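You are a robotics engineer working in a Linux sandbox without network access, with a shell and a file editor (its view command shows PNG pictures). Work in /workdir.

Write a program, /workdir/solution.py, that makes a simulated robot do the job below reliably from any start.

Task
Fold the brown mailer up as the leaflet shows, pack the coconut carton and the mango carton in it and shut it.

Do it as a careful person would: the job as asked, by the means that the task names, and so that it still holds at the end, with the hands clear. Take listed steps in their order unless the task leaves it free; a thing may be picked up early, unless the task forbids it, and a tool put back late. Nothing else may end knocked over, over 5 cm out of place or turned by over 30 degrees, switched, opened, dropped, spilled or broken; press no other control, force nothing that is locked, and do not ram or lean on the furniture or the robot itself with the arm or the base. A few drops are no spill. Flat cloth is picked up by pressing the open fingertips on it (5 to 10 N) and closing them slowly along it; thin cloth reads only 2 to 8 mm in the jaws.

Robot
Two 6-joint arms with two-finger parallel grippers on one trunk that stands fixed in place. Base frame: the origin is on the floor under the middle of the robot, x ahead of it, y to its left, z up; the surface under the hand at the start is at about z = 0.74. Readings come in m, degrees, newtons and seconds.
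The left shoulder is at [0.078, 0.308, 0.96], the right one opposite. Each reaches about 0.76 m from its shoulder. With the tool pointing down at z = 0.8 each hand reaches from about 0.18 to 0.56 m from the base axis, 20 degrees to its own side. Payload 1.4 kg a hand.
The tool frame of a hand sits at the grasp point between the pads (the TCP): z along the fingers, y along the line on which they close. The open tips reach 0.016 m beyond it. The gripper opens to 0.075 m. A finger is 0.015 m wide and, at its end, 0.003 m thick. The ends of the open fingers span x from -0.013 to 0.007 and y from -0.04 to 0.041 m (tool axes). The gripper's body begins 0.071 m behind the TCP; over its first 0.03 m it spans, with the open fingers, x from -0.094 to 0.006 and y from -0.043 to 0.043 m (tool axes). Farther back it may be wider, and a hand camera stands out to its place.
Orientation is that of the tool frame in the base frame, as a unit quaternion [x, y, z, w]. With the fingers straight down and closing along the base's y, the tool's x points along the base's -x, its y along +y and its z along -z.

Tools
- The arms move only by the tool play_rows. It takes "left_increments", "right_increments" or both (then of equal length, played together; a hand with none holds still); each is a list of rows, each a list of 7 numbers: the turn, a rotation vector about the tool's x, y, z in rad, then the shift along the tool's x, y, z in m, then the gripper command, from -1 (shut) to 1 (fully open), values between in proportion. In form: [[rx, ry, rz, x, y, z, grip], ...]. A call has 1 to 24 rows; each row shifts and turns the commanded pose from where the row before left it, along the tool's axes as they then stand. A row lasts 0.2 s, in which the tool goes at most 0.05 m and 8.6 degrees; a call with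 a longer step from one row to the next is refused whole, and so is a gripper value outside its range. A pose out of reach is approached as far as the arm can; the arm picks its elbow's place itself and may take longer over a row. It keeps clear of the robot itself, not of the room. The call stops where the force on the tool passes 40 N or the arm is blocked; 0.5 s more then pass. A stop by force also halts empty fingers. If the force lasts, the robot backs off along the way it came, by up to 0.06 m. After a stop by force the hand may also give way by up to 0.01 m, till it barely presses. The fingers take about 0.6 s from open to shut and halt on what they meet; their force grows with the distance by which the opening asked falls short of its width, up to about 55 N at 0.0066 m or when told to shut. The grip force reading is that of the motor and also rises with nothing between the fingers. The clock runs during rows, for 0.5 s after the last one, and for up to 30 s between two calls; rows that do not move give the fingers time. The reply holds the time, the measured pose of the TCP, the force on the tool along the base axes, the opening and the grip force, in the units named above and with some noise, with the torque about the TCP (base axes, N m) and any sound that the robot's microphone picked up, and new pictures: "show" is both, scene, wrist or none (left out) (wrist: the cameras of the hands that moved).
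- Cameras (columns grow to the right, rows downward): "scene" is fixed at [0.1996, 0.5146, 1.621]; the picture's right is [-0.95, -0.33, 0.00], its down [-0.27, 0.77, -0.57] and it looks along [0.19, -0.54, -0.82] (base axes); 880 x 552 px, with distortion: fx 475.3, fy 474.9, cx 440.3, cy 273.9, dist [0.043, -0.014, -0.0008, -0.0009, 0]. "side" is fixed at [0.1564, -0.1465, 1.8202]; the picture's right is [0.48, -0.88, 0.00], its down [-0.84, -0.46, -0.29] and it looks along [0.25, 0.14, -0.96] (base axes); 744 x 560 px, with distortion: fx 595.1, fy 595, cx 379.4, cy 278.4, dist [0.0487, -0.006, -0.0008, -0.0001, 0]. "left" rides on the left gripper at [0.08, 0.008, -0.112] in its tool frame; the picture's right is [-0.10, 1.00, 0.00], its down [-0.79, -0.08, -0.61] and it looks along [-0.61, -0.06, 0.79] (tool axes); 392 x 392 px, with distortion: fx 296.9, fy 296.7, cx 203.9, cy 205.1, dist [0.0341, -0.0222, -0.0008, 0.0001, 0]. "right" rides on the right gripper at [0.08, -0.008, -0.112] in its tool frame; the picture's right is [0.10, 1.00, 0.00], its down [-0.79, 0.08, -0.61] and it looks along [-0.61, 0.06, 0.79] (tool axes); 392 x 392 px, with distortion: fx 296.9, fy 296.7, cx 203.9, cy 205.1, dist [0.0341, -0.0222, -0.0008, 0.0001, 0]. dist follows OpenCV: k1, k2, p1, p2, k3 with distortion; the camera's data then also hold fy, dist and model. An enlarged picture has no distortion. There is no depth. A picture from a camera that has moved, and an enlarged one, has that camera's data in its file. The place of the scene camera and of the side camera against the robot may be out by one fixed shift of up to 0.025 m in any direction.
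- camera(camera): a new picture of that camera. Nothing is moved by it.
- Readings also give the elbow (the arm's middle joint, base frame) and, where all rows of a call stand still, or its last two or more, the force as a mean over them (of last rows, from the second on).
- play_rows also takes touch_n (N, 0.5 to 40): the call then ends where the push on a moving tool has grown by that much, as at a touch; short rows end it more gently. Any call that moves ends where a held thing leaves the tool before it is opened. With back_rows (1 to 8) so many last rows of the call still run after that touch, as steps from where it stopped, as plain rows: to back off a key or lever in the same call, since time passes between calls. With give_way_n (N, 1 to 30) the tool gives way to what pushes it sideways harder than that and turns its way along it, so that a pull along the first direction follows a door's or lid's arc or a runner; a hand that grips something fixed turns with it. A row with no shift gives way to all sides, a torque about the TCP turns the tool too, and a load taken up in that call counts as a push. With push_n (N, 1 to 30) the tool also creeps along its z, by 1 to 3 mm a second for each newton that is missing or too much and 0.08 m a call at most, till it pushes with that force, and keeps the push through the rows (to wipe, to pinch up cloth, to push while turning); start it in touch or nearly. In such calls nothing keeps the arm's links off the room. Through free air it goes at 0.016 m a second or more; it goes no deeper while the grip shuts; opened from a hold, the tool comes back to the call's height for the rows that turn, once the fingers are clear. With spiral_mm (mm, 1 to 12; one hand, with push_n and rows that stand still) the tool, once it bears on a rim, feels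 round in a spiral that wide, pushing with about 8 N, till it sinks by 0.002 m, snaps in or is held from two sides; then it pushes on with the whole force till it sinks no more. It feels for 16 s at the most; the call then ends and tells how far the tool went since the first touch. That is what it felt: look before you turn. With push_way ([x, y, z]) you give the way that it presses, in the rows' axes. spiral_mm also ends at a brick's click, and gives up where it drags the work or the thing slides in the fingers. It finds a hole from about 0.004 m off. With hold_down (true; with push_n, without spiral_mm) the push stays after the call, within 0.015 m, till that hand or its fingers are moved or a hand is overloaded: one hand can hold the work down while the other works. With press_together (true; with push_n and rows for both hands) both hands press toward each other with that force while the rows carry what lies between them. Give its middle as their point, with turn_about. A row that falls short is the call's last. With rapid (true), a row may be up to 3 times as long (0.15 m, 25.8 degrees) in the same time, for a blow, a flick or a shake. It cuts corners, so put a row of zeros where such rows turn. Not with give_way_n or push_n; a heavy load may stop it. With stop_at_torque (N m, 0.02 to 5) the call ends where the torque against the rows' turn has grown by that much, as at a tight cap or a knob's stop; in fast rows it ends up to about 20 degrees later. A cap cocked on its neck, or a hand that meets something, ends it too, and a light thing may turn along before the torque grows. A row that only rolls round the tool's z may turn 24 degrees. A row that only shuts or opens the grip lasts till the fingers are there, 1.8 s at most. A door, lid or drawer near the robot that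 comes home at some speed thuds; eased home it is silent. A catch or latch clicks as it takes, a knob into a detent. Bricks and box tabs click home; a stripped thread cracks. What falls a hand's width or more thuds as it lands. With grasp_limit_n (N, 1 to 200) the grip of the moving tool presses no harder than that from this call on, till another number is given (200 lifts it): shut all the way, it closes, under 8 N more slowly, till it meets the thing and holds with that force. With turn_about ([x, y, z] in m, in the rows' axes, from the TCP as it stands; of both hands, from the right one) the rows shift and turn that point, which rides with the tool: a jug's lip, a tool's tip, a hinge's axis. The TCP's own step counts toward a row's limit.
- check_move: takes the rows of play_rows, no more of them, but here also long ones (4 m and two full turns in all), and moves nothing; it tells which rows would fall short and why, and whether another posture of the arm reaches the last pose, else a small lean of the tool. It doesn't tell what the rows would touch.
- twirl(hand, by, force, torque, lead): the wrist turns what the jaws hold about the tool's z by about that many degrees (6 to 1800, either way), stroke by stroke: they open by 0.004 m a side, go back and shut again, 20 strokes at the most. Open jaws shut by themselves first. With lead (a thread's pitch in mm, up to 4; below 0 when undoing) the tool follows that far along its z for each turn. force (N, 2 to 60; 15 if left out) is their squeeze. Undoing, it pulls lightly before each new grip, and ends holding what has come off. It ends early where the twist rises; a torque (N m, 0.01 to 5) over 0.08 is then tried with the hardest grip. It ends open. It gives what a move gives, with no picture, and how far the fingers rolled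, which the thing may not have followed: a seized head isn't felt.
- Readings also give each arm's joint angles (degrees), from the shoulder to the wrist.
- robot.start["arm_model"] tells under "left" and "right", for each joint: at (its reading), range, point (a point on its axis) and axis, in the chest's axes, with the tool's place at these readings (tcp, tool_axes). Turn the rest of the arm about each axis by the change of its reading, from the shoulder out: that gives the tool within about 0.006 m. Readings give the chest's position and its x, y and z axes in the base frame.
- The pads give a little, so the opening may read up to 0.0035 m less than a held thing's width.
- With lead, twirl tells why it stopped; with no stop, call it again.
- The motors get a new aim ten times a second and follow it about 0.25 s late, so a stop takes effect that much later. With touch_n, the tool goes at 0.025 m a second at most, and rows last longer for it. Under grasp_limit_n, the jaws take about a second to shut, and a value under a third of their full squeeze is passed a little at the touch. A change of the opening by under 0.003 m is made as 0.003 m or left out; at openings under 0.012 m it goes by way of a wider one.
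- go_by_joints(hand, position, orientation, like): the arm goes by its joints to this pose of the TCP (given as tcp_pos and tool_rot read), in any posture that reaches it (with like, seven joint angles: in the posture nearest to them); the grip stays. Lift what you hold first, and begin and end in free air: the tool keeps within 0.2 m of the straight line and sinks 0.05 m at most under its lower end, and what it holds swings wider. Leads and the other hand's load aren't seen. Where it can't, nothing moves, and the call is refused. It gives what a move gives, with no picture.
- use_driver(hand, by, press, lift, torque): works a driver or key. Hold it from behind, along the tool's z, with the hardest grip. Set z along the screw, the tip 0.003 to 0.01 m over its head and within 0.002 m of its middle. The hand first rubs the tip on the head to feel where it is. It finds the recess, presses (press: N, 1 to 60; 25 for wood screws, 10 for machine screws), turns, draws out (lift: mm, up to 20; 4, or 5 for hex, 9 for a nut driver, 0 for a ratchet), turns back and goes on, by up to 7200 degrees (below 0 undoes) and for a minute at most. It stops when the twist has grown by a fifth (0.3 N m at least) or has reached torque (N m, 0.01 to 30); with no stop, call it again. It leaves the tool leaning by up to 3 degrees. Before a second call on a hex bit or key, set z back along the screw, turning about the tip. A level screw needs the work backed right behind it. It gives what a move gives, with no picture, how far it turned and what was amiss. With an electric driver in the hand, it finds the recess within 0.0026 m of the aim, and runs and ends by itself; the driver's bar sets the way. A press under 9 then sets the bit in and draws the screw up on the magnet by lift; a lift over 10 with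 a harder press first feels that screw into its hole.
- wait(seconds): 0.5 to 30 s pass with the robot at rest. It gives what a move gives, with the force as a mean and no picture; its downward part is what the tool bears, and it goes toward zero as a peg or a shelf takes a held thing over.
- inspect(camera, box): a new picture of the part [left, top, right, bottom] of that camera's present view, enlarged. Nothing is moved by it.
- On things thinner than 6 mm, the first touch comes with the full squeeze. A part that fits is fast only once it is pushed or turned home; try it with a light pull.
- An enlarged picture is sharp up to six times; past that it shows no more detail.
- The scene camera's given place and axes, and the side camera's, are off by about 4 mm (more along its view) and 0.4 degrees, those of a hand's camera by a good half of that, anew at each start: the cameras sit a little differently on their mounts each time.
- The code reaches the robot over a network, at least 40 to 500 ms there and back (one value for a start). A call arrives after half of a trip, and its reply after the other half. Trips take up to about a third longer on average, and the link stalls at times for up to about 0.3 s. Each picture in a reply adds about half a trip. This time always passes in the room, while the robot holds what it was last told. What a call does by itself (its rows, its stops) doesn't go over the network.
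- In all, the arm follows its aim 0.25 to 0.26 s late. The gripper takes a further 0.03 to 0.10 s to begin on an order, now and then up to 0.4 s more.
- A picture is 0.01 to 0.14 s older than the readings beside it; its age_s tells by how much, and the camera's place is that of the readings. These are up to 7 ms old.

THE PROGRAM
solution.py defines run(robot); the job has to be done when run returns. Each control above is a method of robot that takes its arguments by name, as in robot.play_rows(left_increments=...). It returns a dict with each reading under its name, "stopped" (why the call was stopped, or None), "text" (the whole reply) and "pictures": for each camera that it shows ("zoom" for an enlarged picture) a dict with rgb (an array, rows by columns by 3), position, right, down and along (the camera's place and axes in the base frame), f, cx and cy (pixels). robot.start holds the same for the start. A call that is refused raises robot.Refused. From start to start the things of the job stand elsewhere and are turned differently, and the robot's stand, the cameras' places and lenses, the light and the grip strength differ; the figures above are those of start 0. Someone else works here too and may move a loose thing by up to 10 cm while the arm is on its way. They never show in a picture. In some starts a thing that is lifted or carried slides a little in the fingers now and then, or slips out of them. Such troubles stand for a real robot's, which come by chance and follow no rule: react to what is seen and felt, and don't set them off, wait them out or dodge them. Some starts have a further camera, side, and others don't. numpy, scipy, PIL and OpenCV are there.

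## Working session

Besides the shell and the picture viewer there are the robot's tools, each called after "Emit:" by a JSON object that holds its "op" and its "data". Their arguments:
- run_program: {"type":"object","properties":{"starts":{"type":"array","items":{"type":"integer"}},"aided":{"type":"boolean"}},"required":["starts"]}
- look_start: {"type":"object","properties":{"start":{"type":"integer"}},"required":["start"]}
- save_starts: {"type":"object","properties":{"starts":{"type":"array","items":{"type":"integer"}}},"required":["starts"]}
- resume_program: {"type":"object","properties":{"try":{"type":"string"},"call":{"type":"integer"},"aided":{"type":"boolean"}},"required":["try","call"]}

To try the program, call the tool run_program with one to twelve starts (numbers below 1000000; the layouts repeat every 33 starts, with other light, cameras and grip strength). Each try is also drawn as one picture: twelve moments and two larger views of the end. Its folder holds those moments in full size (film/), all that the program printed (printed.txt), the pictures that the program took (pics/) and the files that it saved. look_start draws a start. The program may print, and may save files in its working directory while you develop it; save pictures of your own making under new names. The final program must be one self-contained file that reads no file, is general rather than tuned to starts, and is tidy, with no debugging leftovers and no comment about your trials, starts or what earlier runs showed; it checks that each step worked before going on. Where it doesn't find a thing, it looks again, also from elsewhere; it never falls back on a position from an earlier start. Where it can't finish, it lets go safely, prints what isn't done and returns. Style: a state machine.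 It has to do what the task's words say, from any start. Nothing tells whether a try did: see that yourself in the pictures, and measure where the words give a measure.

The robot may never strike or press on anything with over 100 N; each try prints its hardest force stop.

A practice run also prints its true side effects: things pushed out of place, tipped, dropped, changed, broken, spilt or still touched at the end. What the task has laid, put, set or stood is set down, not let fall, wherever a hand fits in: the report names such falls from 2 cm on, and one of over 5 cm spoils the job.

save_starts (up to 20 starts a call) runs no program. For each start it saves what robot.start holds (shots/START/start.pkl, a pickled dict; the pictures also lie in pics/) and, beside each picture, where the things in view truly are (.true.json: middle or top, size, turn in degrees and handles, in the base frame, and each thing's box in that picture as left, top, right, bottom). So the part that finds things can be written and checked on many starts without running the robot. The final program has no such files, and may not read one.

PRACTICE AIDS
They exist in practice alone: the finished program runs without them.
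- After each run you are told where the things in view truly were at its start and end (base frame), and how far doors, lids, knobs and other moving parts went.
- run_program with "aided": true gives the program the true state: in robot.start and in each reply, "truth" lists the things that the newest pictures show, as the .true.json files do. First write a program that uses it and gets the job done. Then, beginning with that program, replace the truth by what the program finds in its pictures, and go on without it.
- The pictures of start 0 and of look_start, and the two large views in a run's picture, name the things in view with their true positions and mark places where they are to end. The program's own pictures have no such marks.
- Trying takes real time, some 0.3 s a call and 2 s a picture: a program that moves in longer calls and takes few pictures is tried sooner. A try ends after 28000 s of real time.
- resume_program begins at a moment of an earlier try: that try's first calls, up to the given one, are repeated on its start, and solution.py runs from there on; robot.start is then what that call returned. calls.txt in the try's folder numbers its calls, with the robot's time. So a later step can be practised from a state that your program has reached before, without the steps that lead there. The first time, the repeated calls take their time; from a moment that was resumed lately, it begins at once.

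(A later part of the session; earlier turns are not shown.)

```bash
cd /workdir; ls; wc -l src/*.py dev/*.py /tmp/full.py; cat src/a_base.py
```

```text
dev
pics
runs
shots
solution.py
src
start0
   374 src/a_base.py
   359 src/b_see.py
   138 src/c_fold.py
   372 src/d_job.py
     8 dev/build.py
    52 dev/dry.py
    89 dev/geo.py
   138 dev/harness.py
     8 dev/lay.py
   104 dev/lib0.py
   110 dev/model.py
    12 dev/sheet.py
    18 dev/util.py
    69 dev/wfit.py
    83 /tmp/full.py
  1934 total
"""Fold a roll-end mailer from its flat blank, pack two cartons in it and shut it.

Lengths are in mm and angles in degrees. "World" is the base frame with z counted
from the table top. The mailer's own frame has u to its right, v toward its lid, z up.
"""
from typing import NamedTuple

import cv2
import numpy as np
from scipy.ndimage import map_coordinates
from scipy.optimize import least_squares
from scipy.spatial.transform import Rotation

TABLE = np.array([0.0, 0.0, 740.0])
UP = np.array([0.0, 0.0, 1.0])
FINGER = 16.0           # fingertips beyond the TCP
OPEN = 75.0             # widest opening of the jaws


class Failed(Exception):
    """A step could not be done."""


# ---------------------------------------------------------------- geometry

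def sind(a):
    return np.sin(np.radians(a))


def cosd(a):
    return np.cos(np.radians(a))


def wrap(a):
    return (a + 180.0) % 360.0 - 180.0


def unit(v):
    v = np.asarray(v, float)
    return v / np.linalg.norm(v)


def rotation(vector):
    return Rotation.from_rotvec(vector).as_matrix()


def rotvec(matrix):
    return Rotation.from_matrix(matrix).as_rotvec()


def spin(axis, angle):
    return rotation(unit(axis) * np.radians(angle))


def heading(azimuth):
    return np.array([cosd(azimuth), sind(azimuth), 0.0])


def attitude(camera, lean=0.0, toward=0.0):
    """Tool axes: fingers down with the hand's camera at one azimuth, then leant toward another."""
    x = heading(camera)
    upright = np.stack([x, np.cross(-UP, x), -UP], axis=1)
    return spin(heading(toward + 90), lean) @ upright


class Frame:
    """A place on the table and a turn about the vertical."""

    def __init__(self, x, y, yaw):
        self.x, self.y, self.yaw = float(x), float(y), float(wrap(yaw))
        self.origin = np.array([self.x, self.y, 0.0])
        self.axes = spin(UP, yaw)

    def world(self, points):
        return self.origin + np.asarray(points, float) @ self.axes.T

    def local(self, points):
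        return (np.asarray(points, float) - self.origin) @ self.axes


# ---------------------------------------------------------------- arms

JOINT_RANGE = np.array([[-148, 173], [-88, 118], [2, 175], [-88, 88], [2, 178], [-118, 118]], float)
JOINT_FRICTION = np.radians([0.1, 0.2, 0.15, 0.5, 0.35, 0.5])
JOINT_STIFFNESS = np.array([350, 500, 500, 17, 11, 8.0])    # N m per rad
STIFFNESS = 1.8         # N per mm that a hand is commanded into the table
LINK_MASS = (1.0, 0.9, 0.45, 0.35, 0.7)
LENS = np.array([80.0, 0.0, -128.0])    # hand camera from the fingertips, tool axes
# Spread of the unknowns in an arm's error model: joint offsets, sag of four joints under
# their load, shift and tilt of the arm's mount, turn and shift of the camera's mount.
ARM_SPREAD = np.array([0.05] * 6 + [0.002, 0.002, 0.015, 0.02] + [10, 6, 5] + [0.012] * 2
                      + [0.006] * 3 + [2.0] * 3)
ARM_TERMS = 15
WEIGHTS = np.array([200, 200, 200, 1, 1, 1])    # of a pose's turn against its shift


def posture(side, tip, axes):
    """The joints (point, axis) of an arm that holds this pose, and its room to the nearest limit."""
    upper, fore = 264.0, 252.2
    base = np.array([60.0, -300.0 * side, 220.0])
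    along = axes[:, 2]
    wrist = tip - axes @ [44.0, 0.0, 165.7 + FINGER]
    azimuth = np.degrees(np.arctan2(*(wrist - base)[1::-1]))
    out, across = heading(azimuth), heading(azimuth + 90)

    def ray(angle):
        return out * sind(angle) + UP * cosd(angle)

    pitch = np.degrees(np.arctan2(along @ out, along[2])) % 360
    zero_x = np.cross(across, ray(pitch))
    roll = np.degrees(np.arctan2(axes[:, 0] @ np.cross(along, zero_x), axes[:, 0] @ zero_x))
    shoulder, knuckle = base + 20 * out, wrist - 74 * ray(pitch)
    span = knuckle - shoulder
    reach = np.linalg.norm(span)
    bend = np.degrees(np.arccos(np.clip((reach ** 2 - upper ** 2 - fore ** 2) / (2 * upper * fore), -1, 1)))
    lift = np.degrees(np.arctan2(span @ out, span[2]) - np.arctan2(fore * sind(bend), upper + fore * cosd(bend)))
    angles = np.array([azimuth * side, lift, bend + 13.8, pitch - lift - bend - 13.8,
                       np.degrees(np.arccos(np.clip(along @ across, -1, 1))), roll])
    room = min((angles - JOINT_RANGE[:, 0]).min(), (JOINT_RANGE[:, 1] - angles).min(),
               (upper + fore - reach) / 2)
    joints = [(base, UP), (shoulder, across), (shoulder + upper * ray(lift), across),
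              (knuckle, across), (wrist, ray(pitch - 90)), (wrist, along)]
    return joints, room


def error_terms(side, tip, axes):
    """How each unknown of the error model turns (rad) and shifts the hand at its fingertips."""
    joints, _ = posture(side, tip, axes)

    def twist(point, axis):
        return np.r_[axis, np.cross(axis, tip - point)]

    points = [point for point, _ in joints[1:5]]
    centres = [(a + b) / 2 for a, b in zip(points, points[1:])] + [points[3], points[3] + 70 * axes[:, 2]]
    terms = [twist(*joint) for joint in joints]
    for j in range(1, 5):
        point, axis = joints[j]
        load = sum(np.cross(c - point, -9.8e-3 * m * UP) @ axis
                   for m, c in list(zip(LINK_MASS, centres))[j - 1:])
        terms.append(terms[j] * load)
    terms += [np.r_[0, 0, 0, e] for e in np.eye(3)]
    terms += [twist(joints[0][0], e) for e in np.eye(3)[:2]]
    terms += [twist(tip + axes @ LENS, e) for e in axes.T]
    terms += [np.r_[0, 0, 0, e] for e in axes.T]
    return np.array(terms).T


def joint_steps(side, pose, change):
    """The joints' turns that make a small change of a pose; damped, for an arm near full stretch."""
    joints = WEIGHTS[:, None] * error_terms(side, *pose)[:, :6]
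    return np.linalg.solve(joints.T @ joints + 50 * np.eye(6), joints.T @ (WEIGHTS * change))


def difference(pose, other):
    """The turn (rad) and shift that take one pose (tip, axes) to another."""
    return np.r_[rotvec(other[1] @ pose[1].T), other[0] - pose[0]]


def displaced(pose, change):
    return pose[0] + change[3:], rotation(change[:3]) @ pose[1]


class Pose(NamedTuple):
    """A hand's fingertips, axes and opening, and how far the load that it exerts bends each joint."""
    tip: np.ndarray
    axes: np.ndarray
    opening: float = 0.0
    strain: np.ndarray = np.zeros(6)

    def moved(self, by):
        return self._replace(tip=self.tip + by)


class Link:
    """The robot and its latest readings."""

    def __init__(self, robot):
        self.robot = robot
        self.readings = dict(robot.start)
        self.clicks = 0

    def call(self, name, **arguments):
        reply = getattr(self.robot, name)(**arguments)
        self.readings.update(reply)
        self.clicks += sum(line.count("click") for line in reply["text"].splitlines() if line.startswith("heard"))
        return reply

    def play(self, rows, **options):
        """Plays each arm's rows together; tells why they were stopped, if they were."""
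        for first in range(0, len(next(iter(rows.values()))), 24):
            reply = self.call("play_rows", **options,
                              **{arm.name + "_increments": each[first:first + 24] for arm, each in rows.items()})
            if reply["stopped"] or any(arm.name + " hand out of reach" in reply["text"] for arm in rows):
                for arm in rows:
                    arm.stay()
                return reply["stopped"] or "out of reach"
        return None

    def together(self, ways, step, **options):
        """Takes both arms through their poses in step; where card only slides between the jaws, they go on."""
        for _ in range(4):
            rows = {arm: [] for arm in ways}
            for poses in zip(*ways.values()):
                count = max(arm.row_count(pose, step) for arm, pose in zip(ways, poses))
                for arm, pose in zip(ways, poses):
                    rows[arm] += arm.rows([pose], step, count)
            stop = self.play(rows, **options)
            if not stop or "left the tool" not in stop:
                break
            arm, way = next(iter(ways.items()))
            done = int(np.argmin([np.linalg.norm(difference(pose, arm.pose()) * WEIGHTS) for pose in way]))
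            ways = {arm: way[done:] for arm, way in ways.items()}
        return stop


class Arm:
    """One arm, moved by the true place of the point between its fingertips.

    The aim is the pose that it should read. The pose sent leads the aim by what each soft
    joint loses: a steady part, learnt in free air, its friction, and its strain under a load."""

    def __init__(self, link, name):
        self.link, self.name = link, name
        self.side = 1 if name == "right" else -1
        self.model = np.zeros(len(ARM_SPREAD))
        self.steady, self.friction, self.strain = np.zeros((3, 6))
        self.aim = self.sent = self.reading()
        self.opening = self.gap()

    def reading(self):
        axes = Rotation.from_quat(self.link.readings[self.name + "_tool_rot"]).as_matrix()
        tcp = np.array(self.link.readings[self.name + "_tcp_pos"]) * 1000 - TABLE
        return tcp + FINGER * axes[:, 2], axes

    def gap(self):
        return self.link.readings[self.name + "_finger_gap"] * 1000

    def force(self):
        return np.array(self.link.readings[self.name + "_contact_force"])

    def error(self, pose):
        return error_terms(self.side, *pose[:2])[:, :ARM_TERMS] @ self.model[:ARM_TERMS]

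    def as_read(self, pose):
        read = pose
        for _ in range(4):
            read = displaced(pose, -self.error(read))
        return read

    def pose(self):
        return Pose(*displaced(self.reading(), self.error(self.reading())), self.gap())

    def target(self):
        return Pose(*displaced(self.aim, self.error(self.aim)), self.opening)

    def exerting(self, pose, force, at=(0.0, 0.0, 0.0)):
        """The pose with a force exerted at a point of the hand, given in its axes from the fingertips."""
        wrench = np.r_[np.cross(pose.axes @ at, force), force] / 1000
        return pose._replace(strain=wrench @ error_terms(self.side, *pose[:2])[:, :6] / JOINT_STIFFNESS)

    def room(self, pose):
        return posture(self.side, *self.as_read(pose))[1]

    def stay(self):
        """Takes the pose where the arm has stopped as its aim."""
        self.aim = self.sent = self.reading()
        self.steady = -self.friction - self.strain

    def stay_on_line(self, aim, sent, way, beyond=0.0):
        """The robot has ended a move along a line by itself, with its command so far beyond the hand."""
        tip = self.reading()[0]
        self.aim = aim[0] + way * ((tip - aim[0]) @ way), aim[1]
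        self.sent = sent[0] + way * ((tip - sent[0]) @ way + beyond), sent[1]
        self.steady = joint_steps(self.side, self.aim, difference(self.aim, self.sent)) - self.friction - self.strain

    def lead(self, step):
        self.friction = np.clip(self.friction + 6 * step, -JOINT_FRICTION, JOINT_FRICTION)

    def miss(self):
        return np.linalg.norm(self.reading()[0] - self.aim[0])

    def correction(self, most):
        """The joints' turns that take the hand toward its aim, by so many mm at most."""
        step = joint_steps(self.side, self.aim, difference(self.reading(), self.aim))
        step *= min(0.85, most / (self.miss() + 1e-6))
        self.lead(step)
        return step

    def learn(self, most=25.0):
        self.steady = self.steady + self.correction(most)

    def row(self, aim):
        joints = error_terms(self.side, *aim)[:, :6]
        self.lead(joint_steps(self.side, aim, difference(self.aim, aim)))
        change = difference(self.sent, displaced(aim, joints @ (self.steady + self.friction + self.strain)))
        change /= max(1.0, np.linalg.norm(change[:3]) / 0.145, np.linalg.norm(change[3:]) / 47)
        (tip, axes), (next_tip, next_axes) = self.sent, displaced(self.sent, change)
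        self.aim, self.sent = aim, (next_tip, next_axes)
        shift = axes.T @ (next_tip - tip - FINGER * (next_axes[:, 2] - axes[:, 2])) / 1000
        grip = np.clip(2 * self.opening / OPEN - 1, -1, 1)
        return [float(value) for value in (*rotvec(axes.T @ next_axes), *shift, grip)]

    def row_count(self, pose, step):
        change, bend = difference(self.target(), pose), pose.strain - self.strain
        size = max(np.linalg.norm(change[3:]) / step, np.linalg.norm(change[:3]) / 0.12,
                   np.abs(bend * [600, 600, 400, 200, 150, 50]).max() / step)
        return int(size + 0.999) or 1

    def rows(self, way, step, count=None):
        """Rows through the poses of a way, at most step mm each."""
        rows = []
        for pose in way:
            last, parts = self.target()._replace(strain=self.strain), count or self.row_count(pose, step)
            for share in np.arange(1, parts + 1) / parts:
                self.opening = last.opening + share * (pose.opening - last.opening)
                self.strain = last.strain + share * (pose.strain - last.strain)
                rows.append(self.row(self.as_read(displaced(last, share * difference(last, pose)))))
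        return rows

    def rest_rows(self, count):
        return [self.row(self.aim) for _ in range(count)]

    def play(self, rows, **options):
        return self.link.play({self: rows}, **options)

    def follow(self, way, step=30.0, rest=0, **options):
        return self.link.together({self: way + way[-1:] * rest}, step, **options)

    def stroke(self, way, parts, step=8.0, **options):
        """Follows a way against a flap, and between its parts makes up for what the hand falls behind."""
        behind = np.zeros(6)
        for part in np.array_split(np.arange(len(way)), parts):
            if part[0]:
                behind = behind + self.correction(6.0)
            self.follow([way[k]._replace(strain=way[k].strain + behind) for k in part], step, **options)

    def move(self, tip=None, axes=None, opening=None, **options):
        now = self.target()
        return self.follow([Pose(now.tip if tip is None else np.asarray(tip, float),
                                 now.axes if axes is None else axes,
                                 now.opening if opening is None else opening)], **options)

    def shift(self, by, **options):
        return self.move(self.target().tip + by, **options)

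    def grip(self, opening, rest=3, **options):
        """Moves the fingers alone."""
        return self.follow([self.target()._replace(opening=opening, strain=self.strain)], rest=rest, **options)

    def settle(self, within=1.2):
        """Corrects a small miss; a larger one that stays means that something is in the way."""
        steady = self.steady.copy()
        for _ in range(3):
            if self.miss() < within and np.linalg.norm(difference(self.reading(), self.aim)[:3]) < 0.015:
                return
            self.learn(4.0)
            self.play(self.rest_rows(2))
        if self.miss() > 5:
            self.steady = steady
            raise Failed(f"something is in the {self.name} hand's way")

    def touch(self, by, force=4.0):
        """Goes slowly by so much, or until it meets something."""
        aim, sent = self.aim, self.sent
        met = self.shift(by, step=5.0, touch_n=force)
        if met:
            self.stay_on_line(aim, sent, unit(by))
        return bool(met)

    def hold_down(self, force):
        steady = self.steady
        self.play(self.rest_rows(5), push_n=force, hold_down=True, push_way=(-self.sent[1][2]).tolist())
        self.stay_on_line(self.aim, self.sent, -UP, force / STIFFNESS)
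        self.steady, self.strain = steady, self.strain + self.steady - steady
```

```bash
cd /workdir; cat src/b_see.py
```

```text
# ---------------------------------------------------------------- pictures

CARD = 2.6              # thickness of the board
# Edges of the right half of the flat blank against the table, counter-clockwise; then its slots.
BLANK_EDGES = (
    [(11, -120.3), (90.5, -120.3), (90.5, -118.5), (118, -116.5), (142.5, -102), (142.5, -64), (139, -60.4)],
    [(143, -58.4), (157.3, -58.4), (157.3, -54.5), (224.8, -51.2), (224.8, -41)],
    [(224.8, -19), (224.8, 19)],
    [(224.8, 41), (224.8, 51.2), (157.3, 54.5), (157.3, 58.4), (143, 58.4)],
    [(139, 60.4), (142.5, 64), (142.5, 102), (118, 116.5), (100, 117.8)],
    [(100, 128.5), (110, 136), (120, 146), (128, 157), (136, 170), (136, 205), (82, 224.5), (82, 230.5)],
    [(77, 232), (77, 266), (75, 275), (70, 282), (62, 286), (55, 287), (0, 287)],
    [(84.4, 18), (84.4, 42), (88.9, 42), (88.9, 18), (84.4, 18)],
    [(84.4, -42), (84.4, -18), (88.9, -18), (88.9, -42), (84.4, -42)],
)
# A finger's section: distance from its tip, reach of its slanted side, thickness.
FINGER_SHAPE = ((0, -5, 3), (8, -13, 4), (30, -36, 8), (42, -50, 14), (60, -76, 22), (68, -94, 25), (78, -94, 25))


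def edge_samples(lines, step):
    """Points along the lines and their mirror images, with outward normals."""
    points, normals = [], []
    for line in lines:
        for a, b in zip(np.array(line, float), np.array(line[1:], float)):
            count = int(np.linalg.norm(b - a) / step)
            du, dv = unit(b - a)
            for share in (np.arange(count) + 0.5) / max(count, 1):
                u, v = a + share * (b - a)
                points += [(u, v, CARD), (-u, v, CARD)]
                normals += [(dv, -du, 0), (-dv, -du, 0)]
    return np.array(points), np.array(normals)


BLANK_POINTS, BLANK_NORMALS = edge_samples(BLANK_EDGES, 4.0)


def hand_shape(gap):
    """Convex pieces of a gripper, from its fingertips in tool axes."""
    pieces = [[(x, sign * (gap / 2 + y), -back) for back, slant, thick in pair
               for x in (slant, 6.5) for y in (0, thick)]
              for sign in (1, -1) for pair in zip(FINGER_SHAPE, FINGER_SHAPE[1:])]
    pieces.append([(x, y, z) for x in (-94, 6) for y in (-46, 46) for z in (-117, -78)])
    return np.array(pieces, float)


class Camera:
    """A pinhole camera with distortion; the rows of axes are right, down and along."""

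    def __init__(self, origin, axes, lens):
        self.origin, self.axes, self.lens = origin, axes, lens

    @classmethod
    def of(cls, picture):
        lens = (picture["f"], picture.get("fy", picture["f"]), picture["cx"], picture["cy"],
                *picture.get("dist", (0, 0, 0, 0, 0)))
        return cls(np.array(picture["position"]) * 1000 - TABLE,
                   np.array([picture["right"], picture["down"], picture["along"]]), lens)

    def moved(self, change, pivot):
        turn = rotation(change[:3])
        return Camera(pivot + turn @ (self.origin - pivot) + change[3:], self.axes @ turn.T, self.lens)

    def depth(self, points):
        return (points - self.origin) @ self.axes[2]

    def project(self, points):
        fx, fy, cx, cy, k1, k2, p1, p2, k3 = self.lens
        seen = (points - self.origin) @ self.axes.T
        depth = np.maximum(seen[..., 2], 5.0)
        x, y = seen[..., 0] / depth, seen[..., 1] / depth
        r2 = np.minimum(x * x + y * y, 1.5)
        scale = 1 + r2 * (k1 + r2 * (k2 + r2 * k3))
        return np.stack([fx * (x * scale + 3 * p2 * x * x + 2 * p1 * x * y + p2 * y * y) + cx,
                         fy * (y * scale + 3 * p1 * y * y + 2 * p2 * x * y + p1 * x * x) + cy], axis=-1)


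class View:
    """A picture, its camera, and where the robot hides the scene in it."""

    def __init__(self, picture):
        self.rgb = np.asarray(picture["rgb"])
        self.camera = Camera.of(picture)
        self.log = np.log(cv2.GaussianBlur(self.rgb.astype(np.float32), (0, 0), 1.0) + 4)
        red, green, blue = np.moveaxis(self.log, 2, 0)
        self.likeness = {"mailer": 3 * green - red - blue, "coconut": blue - red, "mango": red - blue + (green - blue) / 2}
        self.cardness = self.likeness["mailer"]
        self.hidden = np.zeros(self.rgb.shape[:2], np.uint8)

    def hide(self, pieces, margin):
        mask = np.zeros_like(self.hidden)
        for piece in pieces:
            outline = np.clip(self.camera.project(piece), -5000, 5000).astype(np.int32)
            cv2.fillConvexPoly(mask, cv2.convexHull(outline), 1)
        self.hidden |= cv2.dilate(mask, np.ones((2 * margin + 1,) * 2, np.uint8))

    def sample(self, image, pixels):
        return map_coordinates(image, [pixels[..., 1], pixels[..., 0]], order=1, mode="nearest")

    def clear(self, pixels):
        return map_coordinates(self.hidden, [pixels[..., 1], pixels[..., 0]], order=0, cval=1) == 0


def across_edges(camera, points, normals):
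    """Pixels of edge points on the table, and the outward directions across the edges there."""
    pixels = camera.project(points)
    along = camera.project(points + np.cross(UP, normals)) - pixels
    across = along[:, ::-1] * [1, -1] / np.linalg.norm(along, axis=1, keepdims=True)
    outward = np.sign(((camera.project(points + normals) - pixels) * across).sum(axis=1))
    return pixels, across * outward[:, None]


def peak(profiles):
    """Place (in samples, between them too) and height of each row's maximum."""
    index = profiles[:, 1:-1].argmax(axis=1) + 1
    before, top, after = (profiles[np.arange(len(index)), index + k] for k in (-1, 0, 1))
    return index + np.clip((after - before) / np.maximum(4 * top - 2 * before - 2 * after, 1e-6), -1, 1), top


def fit_outline(view, frame, pivot, start, spread, windows):
    """The change of the camera's pose that lays the flat blank's outline on its picture.

    Returns the change, its information matrix, and how many of how many edge points agree."""
    points, normals = frame.world(BLANK_POINTS), BLANK_NORMALS @ frame.axes.T
    change = np.array(start, float)
    for window in windows:
        camera = view.camera.moved(change, pivot)
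        pixels, across = across_edges(camera, points, normals)
        seen = view.clear(pixels) & (camera.depth(points) > 50)
        if seen.sum() < 20:
            return change, np.zeros((6, 6)), 0, 1
        pixels, across = pixels[seen], across[seen]
        offsets = np.arange(-window - 2, window + 2.1, 0.5)
        grid = pixels[:, None] + offsets[:, None] * across[:, None]
        values, clear = view.sample(view.cardness, grid), view.clear(grid)
        place, height = peak((values[:, :-4] - values[:, 4:]) * (clear[:, :-4] & clear[:, 4:]))
        found = height > 0.08
        edges = (pixels + (offsets[2] + place[:, None] / 2) * across)[found]
        used, across = points[seen][found], across[found]

        def misfit(x):
            off = ((view.camera.moved(x, pivot).project(used) - edges) * across).sum(axis=1)
            return np.r_[off, (x - start) / spread * window / 4]

        fit = least_squares(misfit, change, loss="cauchy", f_scale=window / 6, x_scale=spread)
        change = fit.x
    return change, fit.jac.T @ fit.jac * 2, int((np.abs(fit.fun[:-6]) < 1.2).sum()), int(seen.sum())


def coarse_turn(view, frame, change, pivot, reach):
    """Adds to a camera's change the pan and tilt, of up to reach pixels, that best match the outline."""
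    camera = view.camera.moved(change, pivot)
    points = frame.world(BLANK_POINTS)
    pixels, across = across_edges(camera, points, BLANK_NORMALS @ frame.axes.T)
    ahead = camera.depth(points) > 50
    steps = np.arange(-reach, reach + 1, 3)
    slides = np.stack(np.meshgrid(steps, steps), axis=-1).reshape(-1, 1, 2)
    inner, outer = pixels[ahead] - 5 * across[ahead] + slides, pixels[ahead] + 5 * across[ahead] + slides
    contrast = np.clip(view.sample(view.cardness, inner) - view.sample(view.cardness, outer), -0.3, 0.3)
    right, down = slides[(contrast * view.clear(inner) * view.clear(outer)).sum(axis=1).argmax(), 0]
    turn = (camera.axes[0] * down - camera.axes[1] * right) / camera.lens[0]
    return change + np.r_[turn, np.cross(turn, pivot - camera.origin)]


class Calibration:
    """Both arms' error models and the flat blank's place, from hand-camera pictures of the blank."""

    def __init__(self, arms, frame, doubt):
        self.arms, self.first, self.frame = arms, frame, frame
        self.size = len(ARM_SPREAD)
        self.normal = np.diag(1 / np.r_[ARM_SPREAD, ARM_SPREAD, doubt / 250, doubt, doubt] ** 2)
        self.pull = np.zeros(2 * self.size + 3)
        self.values = self.pull.copy()

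    def add(self, arm, view):
        """Takes in one picture; tells whether the blank was recognised in it."""
        tip, axes = arm.reading()
        terms = np.zeros((6, len(self.values)))
        first = self.size * self.arms.index(arm)
        terms[:, first:first + self.size] = error_terms(arm.side, tip, axes)
        terms[:, -3] = -np.r_[UP, np.cross(UP, tip - self.first.origin)]
        terms[3:5, -2:] = -np.eye(2)
        expected = terms @ self.values
        spread = np.array([0.06] * 3 + [10.0] * 3)
        for start in (expected, coarse_turn(view, self.first, expected, tip, 48)):
            change, information, agree, seen = fit_outline(view, self.first, tip, start, spread,
                                                           (24, 18, 13, 9, 6, 4, 3, 3))
            if agree > max(50, 0.75 * seen):
                break
        else:
            return False
        weight = np.linalg.inv(np.linalg.inv(information) + np.diag([0.0035 ** 2] * 3 + [0.6 ** 2] * 3))
        self.normal += terms.T @ weight @ terms
        self.pull += terms.T @ weight @ change
        self.values = np.linalg.solve(self.normal, self.pull)
        for k, each in enumerate(self.arms):
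            each.model = self.values[k * self.size:(k + 1) * self.size]
        yaw, x, y = self.values[-3:]
        self.frame = Frame(self.first.x + x, self.first.y + y, self.first.yaw + np.degrees(yaw))
        return True


# ---------------------------------------------------------------- things made of flat panels

def whole(half):
    return half + [(-u, v) for u, v in half[::-1]]


EAR_OUTLINE = [(89.5, 60.4), (139, 60.4), (142.5, 64), (142.5, 102), (118, 116.5), (89.5, 118.5)]
# The mailer's panels as they lie in the blank: parent, place of the crease, outline.
MIDDLE_PANELS = {
    "floor": (None, 0.0, whole([(93.2, -56.5), (93.2, 56.5)])),
    "front": ("floor", -56.5, whole([(90.5, -120.3), (90.5, -56.5)])),
    "back": ("floor", 56.5, whole([(90.5, 56.5), (90.5, 119.4)])),
    "lid": ("back", 119.4, whole([(82.5, 119.4), (82.5, 229.8)])),
    "tuck": ("lid", 229.1, whole([(77, 229.1), (77, 266), (75, 275), (70, 282), (62, 286), (55, 287)])),
}
SIDE_PANELS = {
    "outer": ("floor", 93.2, [(93.2, -58.4), (157.3, -58.4), (157.3, 58.4), (93.2, 58.4)]),
    "rim": ("outer", 156.3, [(156.3, -54.5), (163, -54.3), (163, 54.3), (156.3, 54.5)]),
    "inner": ("rim", 163.0, [(163, -54.3), (224.8, -51.2), (224.8, 51.2), (163, 54.3)]),
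    "front ear": ("front", 89.5, [(u, -v) for u, v in EAR_OUTLINE]),
    "back ear": ("back", 89.5, EAR_OUTLINE),
    "wing": ("lid", 82.0, [(82, 122), (100, 128.5), (110, 136), (120, 146), (128, 157), (136, 170), (136, 205),
                           (82, 224.5)]),
}


class Shape:
    """Convex panels, each with an outline in its own plane."""

    def __init__(self, name, outlines, thickness):
        self.name, self.thickness = name, thickness
        self.sides, samples = [], []
        for index, outline in enumerate(outlines):
            corners = np.array(outline, float)
            runs = np.roll(corners, -1, axis=0) - corners
            normals = runs[:, ::-1] * [1, -1] / np.linalg.norm(runs, axis=1, keepdims=True)
            normals *= np.sign(normals[0] @ (corners[0] - corners.mean(axis=0)))
            self.sides.append((normals, (normals * corners).sum(axis=1)))
            for corner, run, normal in zip(corners, runs, normals):
                count = int(np.linalg.norm(run) / 4)
                samples += [(index, *(corner + run * (k + 0.5) / count), 0, *normal, 0) for k in range(count)]
        samples = np.array(samples)
        self.owner, self.points, self.normals = samples[:, 0].astype(int), samples[:, 1:4], samples[:, 4:]

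    def places(self, frame, angles):
        """Each panel's axes and origin in the world."""
        axes, origins = (np.array(each) for each in zip(*self.layout(angles)))
        return frame.axes @ axes, frame.world(origins)

    def hits(self, places, eye, points):
        """Where the ray to each point first meets a panel, as a share of the way there."""
        first = np.full(len(points), np.inf)
        for (normals, offsets), axes, origin in zip(self.sides, *places):
            start, rays = (eye - origin) @ axes, (points - eye) @ axes
            share = -start[2] / np.where(np.abs(rays[:, 2]) < 1e-6, 1e-6, rays[:, 2])
            inside = ((start[:2] + share[:, None] * rays[:, :2]) @ normals.T < offsets + 0.5).all(axis=1)
            first = np.where(inside & (share > 0), np.minimum(first, share), first)
        return first

    def edges(self, frame, angles, eye):
        """The edge points that are seen from an eye and have something else behind them."""
        places = self.places(frame, angles)
        axes, origins = places[0][self.owner], places[1][self.owner]
        points = origins + np.einsum("nij,nj->ni", axes, self.points)
        normals, faces = np.einsum("nij,nj->ni", axes, self.normals), axes[:, :, 2]
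        distance = np.linalg.norm(points - eye, axis=1)
        outward = np.cross(points - eye, np.cross(faces, normals))
        length = np.linalg.norm(outward, axis=1)
        outward *= (np.sign((outward * normals).sum(axis=1)) / (length + 1e-9))[:, None]
        lift = np.sign((outward * faces).sum(axis=1)) * self.thickness / 2
        lift[(points[:, 2] < self.thickness) & (faces[:, 2] > 0.99)] = self.thickness / 2
        points = points + lift[:, None] * faces
        front, behind = (self.hits(places, eye, points + k * outward) for k in (0, 3))
        gap = (behind - 1) * distance
        seen = ((front - 1) * distance > -5) & (gap > 6) & (length > 0.3 * distance)
        return Edges(self.owner[seen], (self.points + lift[:, None] * UP)[seen], points[seen], outward[seen],
                     np.isinf(gap[seen]))


class Edges(NamedTuple):
    """Edge points: their panel, place on it and in the world, outward way, and whether the room is behind."""
    owner: np.ndarray
    local: np.ndarray
    points: np.ndarray
    outward: np.ndarray
    free: np.ndarray


class Mailer(Shape):
    """Its creases are named by their flap and its side: 1 right, -1 left, 0 middle."""
    contrast = 0.3

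    def __init__(self):
        self.panels = {(name, 0): panel for name, panel in MIDDLE_PANELS.items()}
        self.panels.update({(name, side): (parent, side * crease, [(side * u, v) for u, v in outline])
                            for side in (1, -1) for name, (parent, crease, outline) in SIDE_PANELS.items()})
        super().__init__("mailer", [outline for _, _, outline in self.panels.values()], CARD)

    def layout(self, angles):
        places = {}
        for (name, side), (parent, crease, _) in self.panels.items():
            axes, origin = places.get((parent, side)) or places.get((parent, 0), (np.eye(3), CARD / 2 * UP))
            angle = angles.get((name, side), 0.0) * np.sign(crease)
            c, s = cosd(angle), sind(angle)
            turn = np.array([[c, 0, -s], [0, 1, 0], [s, 0, c]] if side else [[1, 0, 0], [0, c, -s], [0, s, c]])
            point = crease * np.eye(3)[0 if side else 1]
            places[name, side] = axes @ turn, origin + axes @ (point - turn @ point)
        return places.values()


class Carton(Shape):
    SIZE = np.array([108.0, 46.0, 21.0])
    contrast = 0.9

    def __init__(self, name):
        self.faces, outlines = [], []
        for order in ((0, 1, 2), (1, 2, 0), (2, 0, 1)):
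            (a, b, c), axes = self.SIZE[list(order)] / 2, np.eye(3)[:, order]
            for sign in (1, -1):
                self.faces.append((axes, sign * c * axes[:, 2] + self.SIZE[2] / 2 * UP))
                outlines.append(whole([(a, -b), (a, b)]))
        super().__init__(name, outlines, 0.0)

    def layout(self, angles):
        return self.faces


MAILER = Mailer()
CARTONS = {name: Carton(name) for name in ("coconut", "mango")}


def search(view, shape, angles, frame, reach, turns, cell=4.0):
    """The frame, within a reach and turns of this one, at which a thing's outline best shows; and how well."""
    eye, steps = view.camera.origin, int(reach / cell)
    half = steps + int(480 / cell)
    spots = frame.origin + cell * np.stack([*np.mgrid[-half:half + 1, -half:half + 1], np.zeros((2 * half + 1,) * 2)], -1)
    pixels = view.camera.project(spots)
    top = view.sample(view.likeness[shape.name], pixels).astype(np.float32)
    top[~view.clear(pixels) | (view.camera.depth(spots) < 50)] = np.nan
    best = (-np.inf, frame)
    for turn in turns:
        edges = shape.edges(Frame(frame.x, frame.y, frame.yaw + turn), angles, eye)
        every = np.flatnonzero(edges.free & (edges.points[:, 2] < 0.5 * eye[2]))
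        every = every[::len(every) // 120 + 1]
        cells = []
        for offset in (-1.3 * cell, 1.3 * cell):
            rays = edges.points[every] + offset * edges.outward[every] - eye
            ground = eye - rays * eye[2] / rays[:, 2:] - frame.origin
            cells.append(np.clip(np.rint(ground[:, :2] / cell).astype(int) + half - steps, 0, 2 * (half - steps)))
        score = np.zeros((2 * steps + 1,) * 2)
        for (a, b), (c, d) in zip(*cells):
            step = top[a:a + len(score), b:b + len(score)] - top[c:c + len(score), d:d + len(score)]
            score += np.nan_to_num(np.clip(step / shape.contrast, -1, 1)) / len(every)
        x, y = cell * (np.array(np.unravel_index(score.argmax(), score.shape)) - steps)
        best = max(best, (score.max(), Frame(frame.x + x, frame.y + y, frame.yaw + turn)), key=lambda each: each[0])
    return best[::-1]
```

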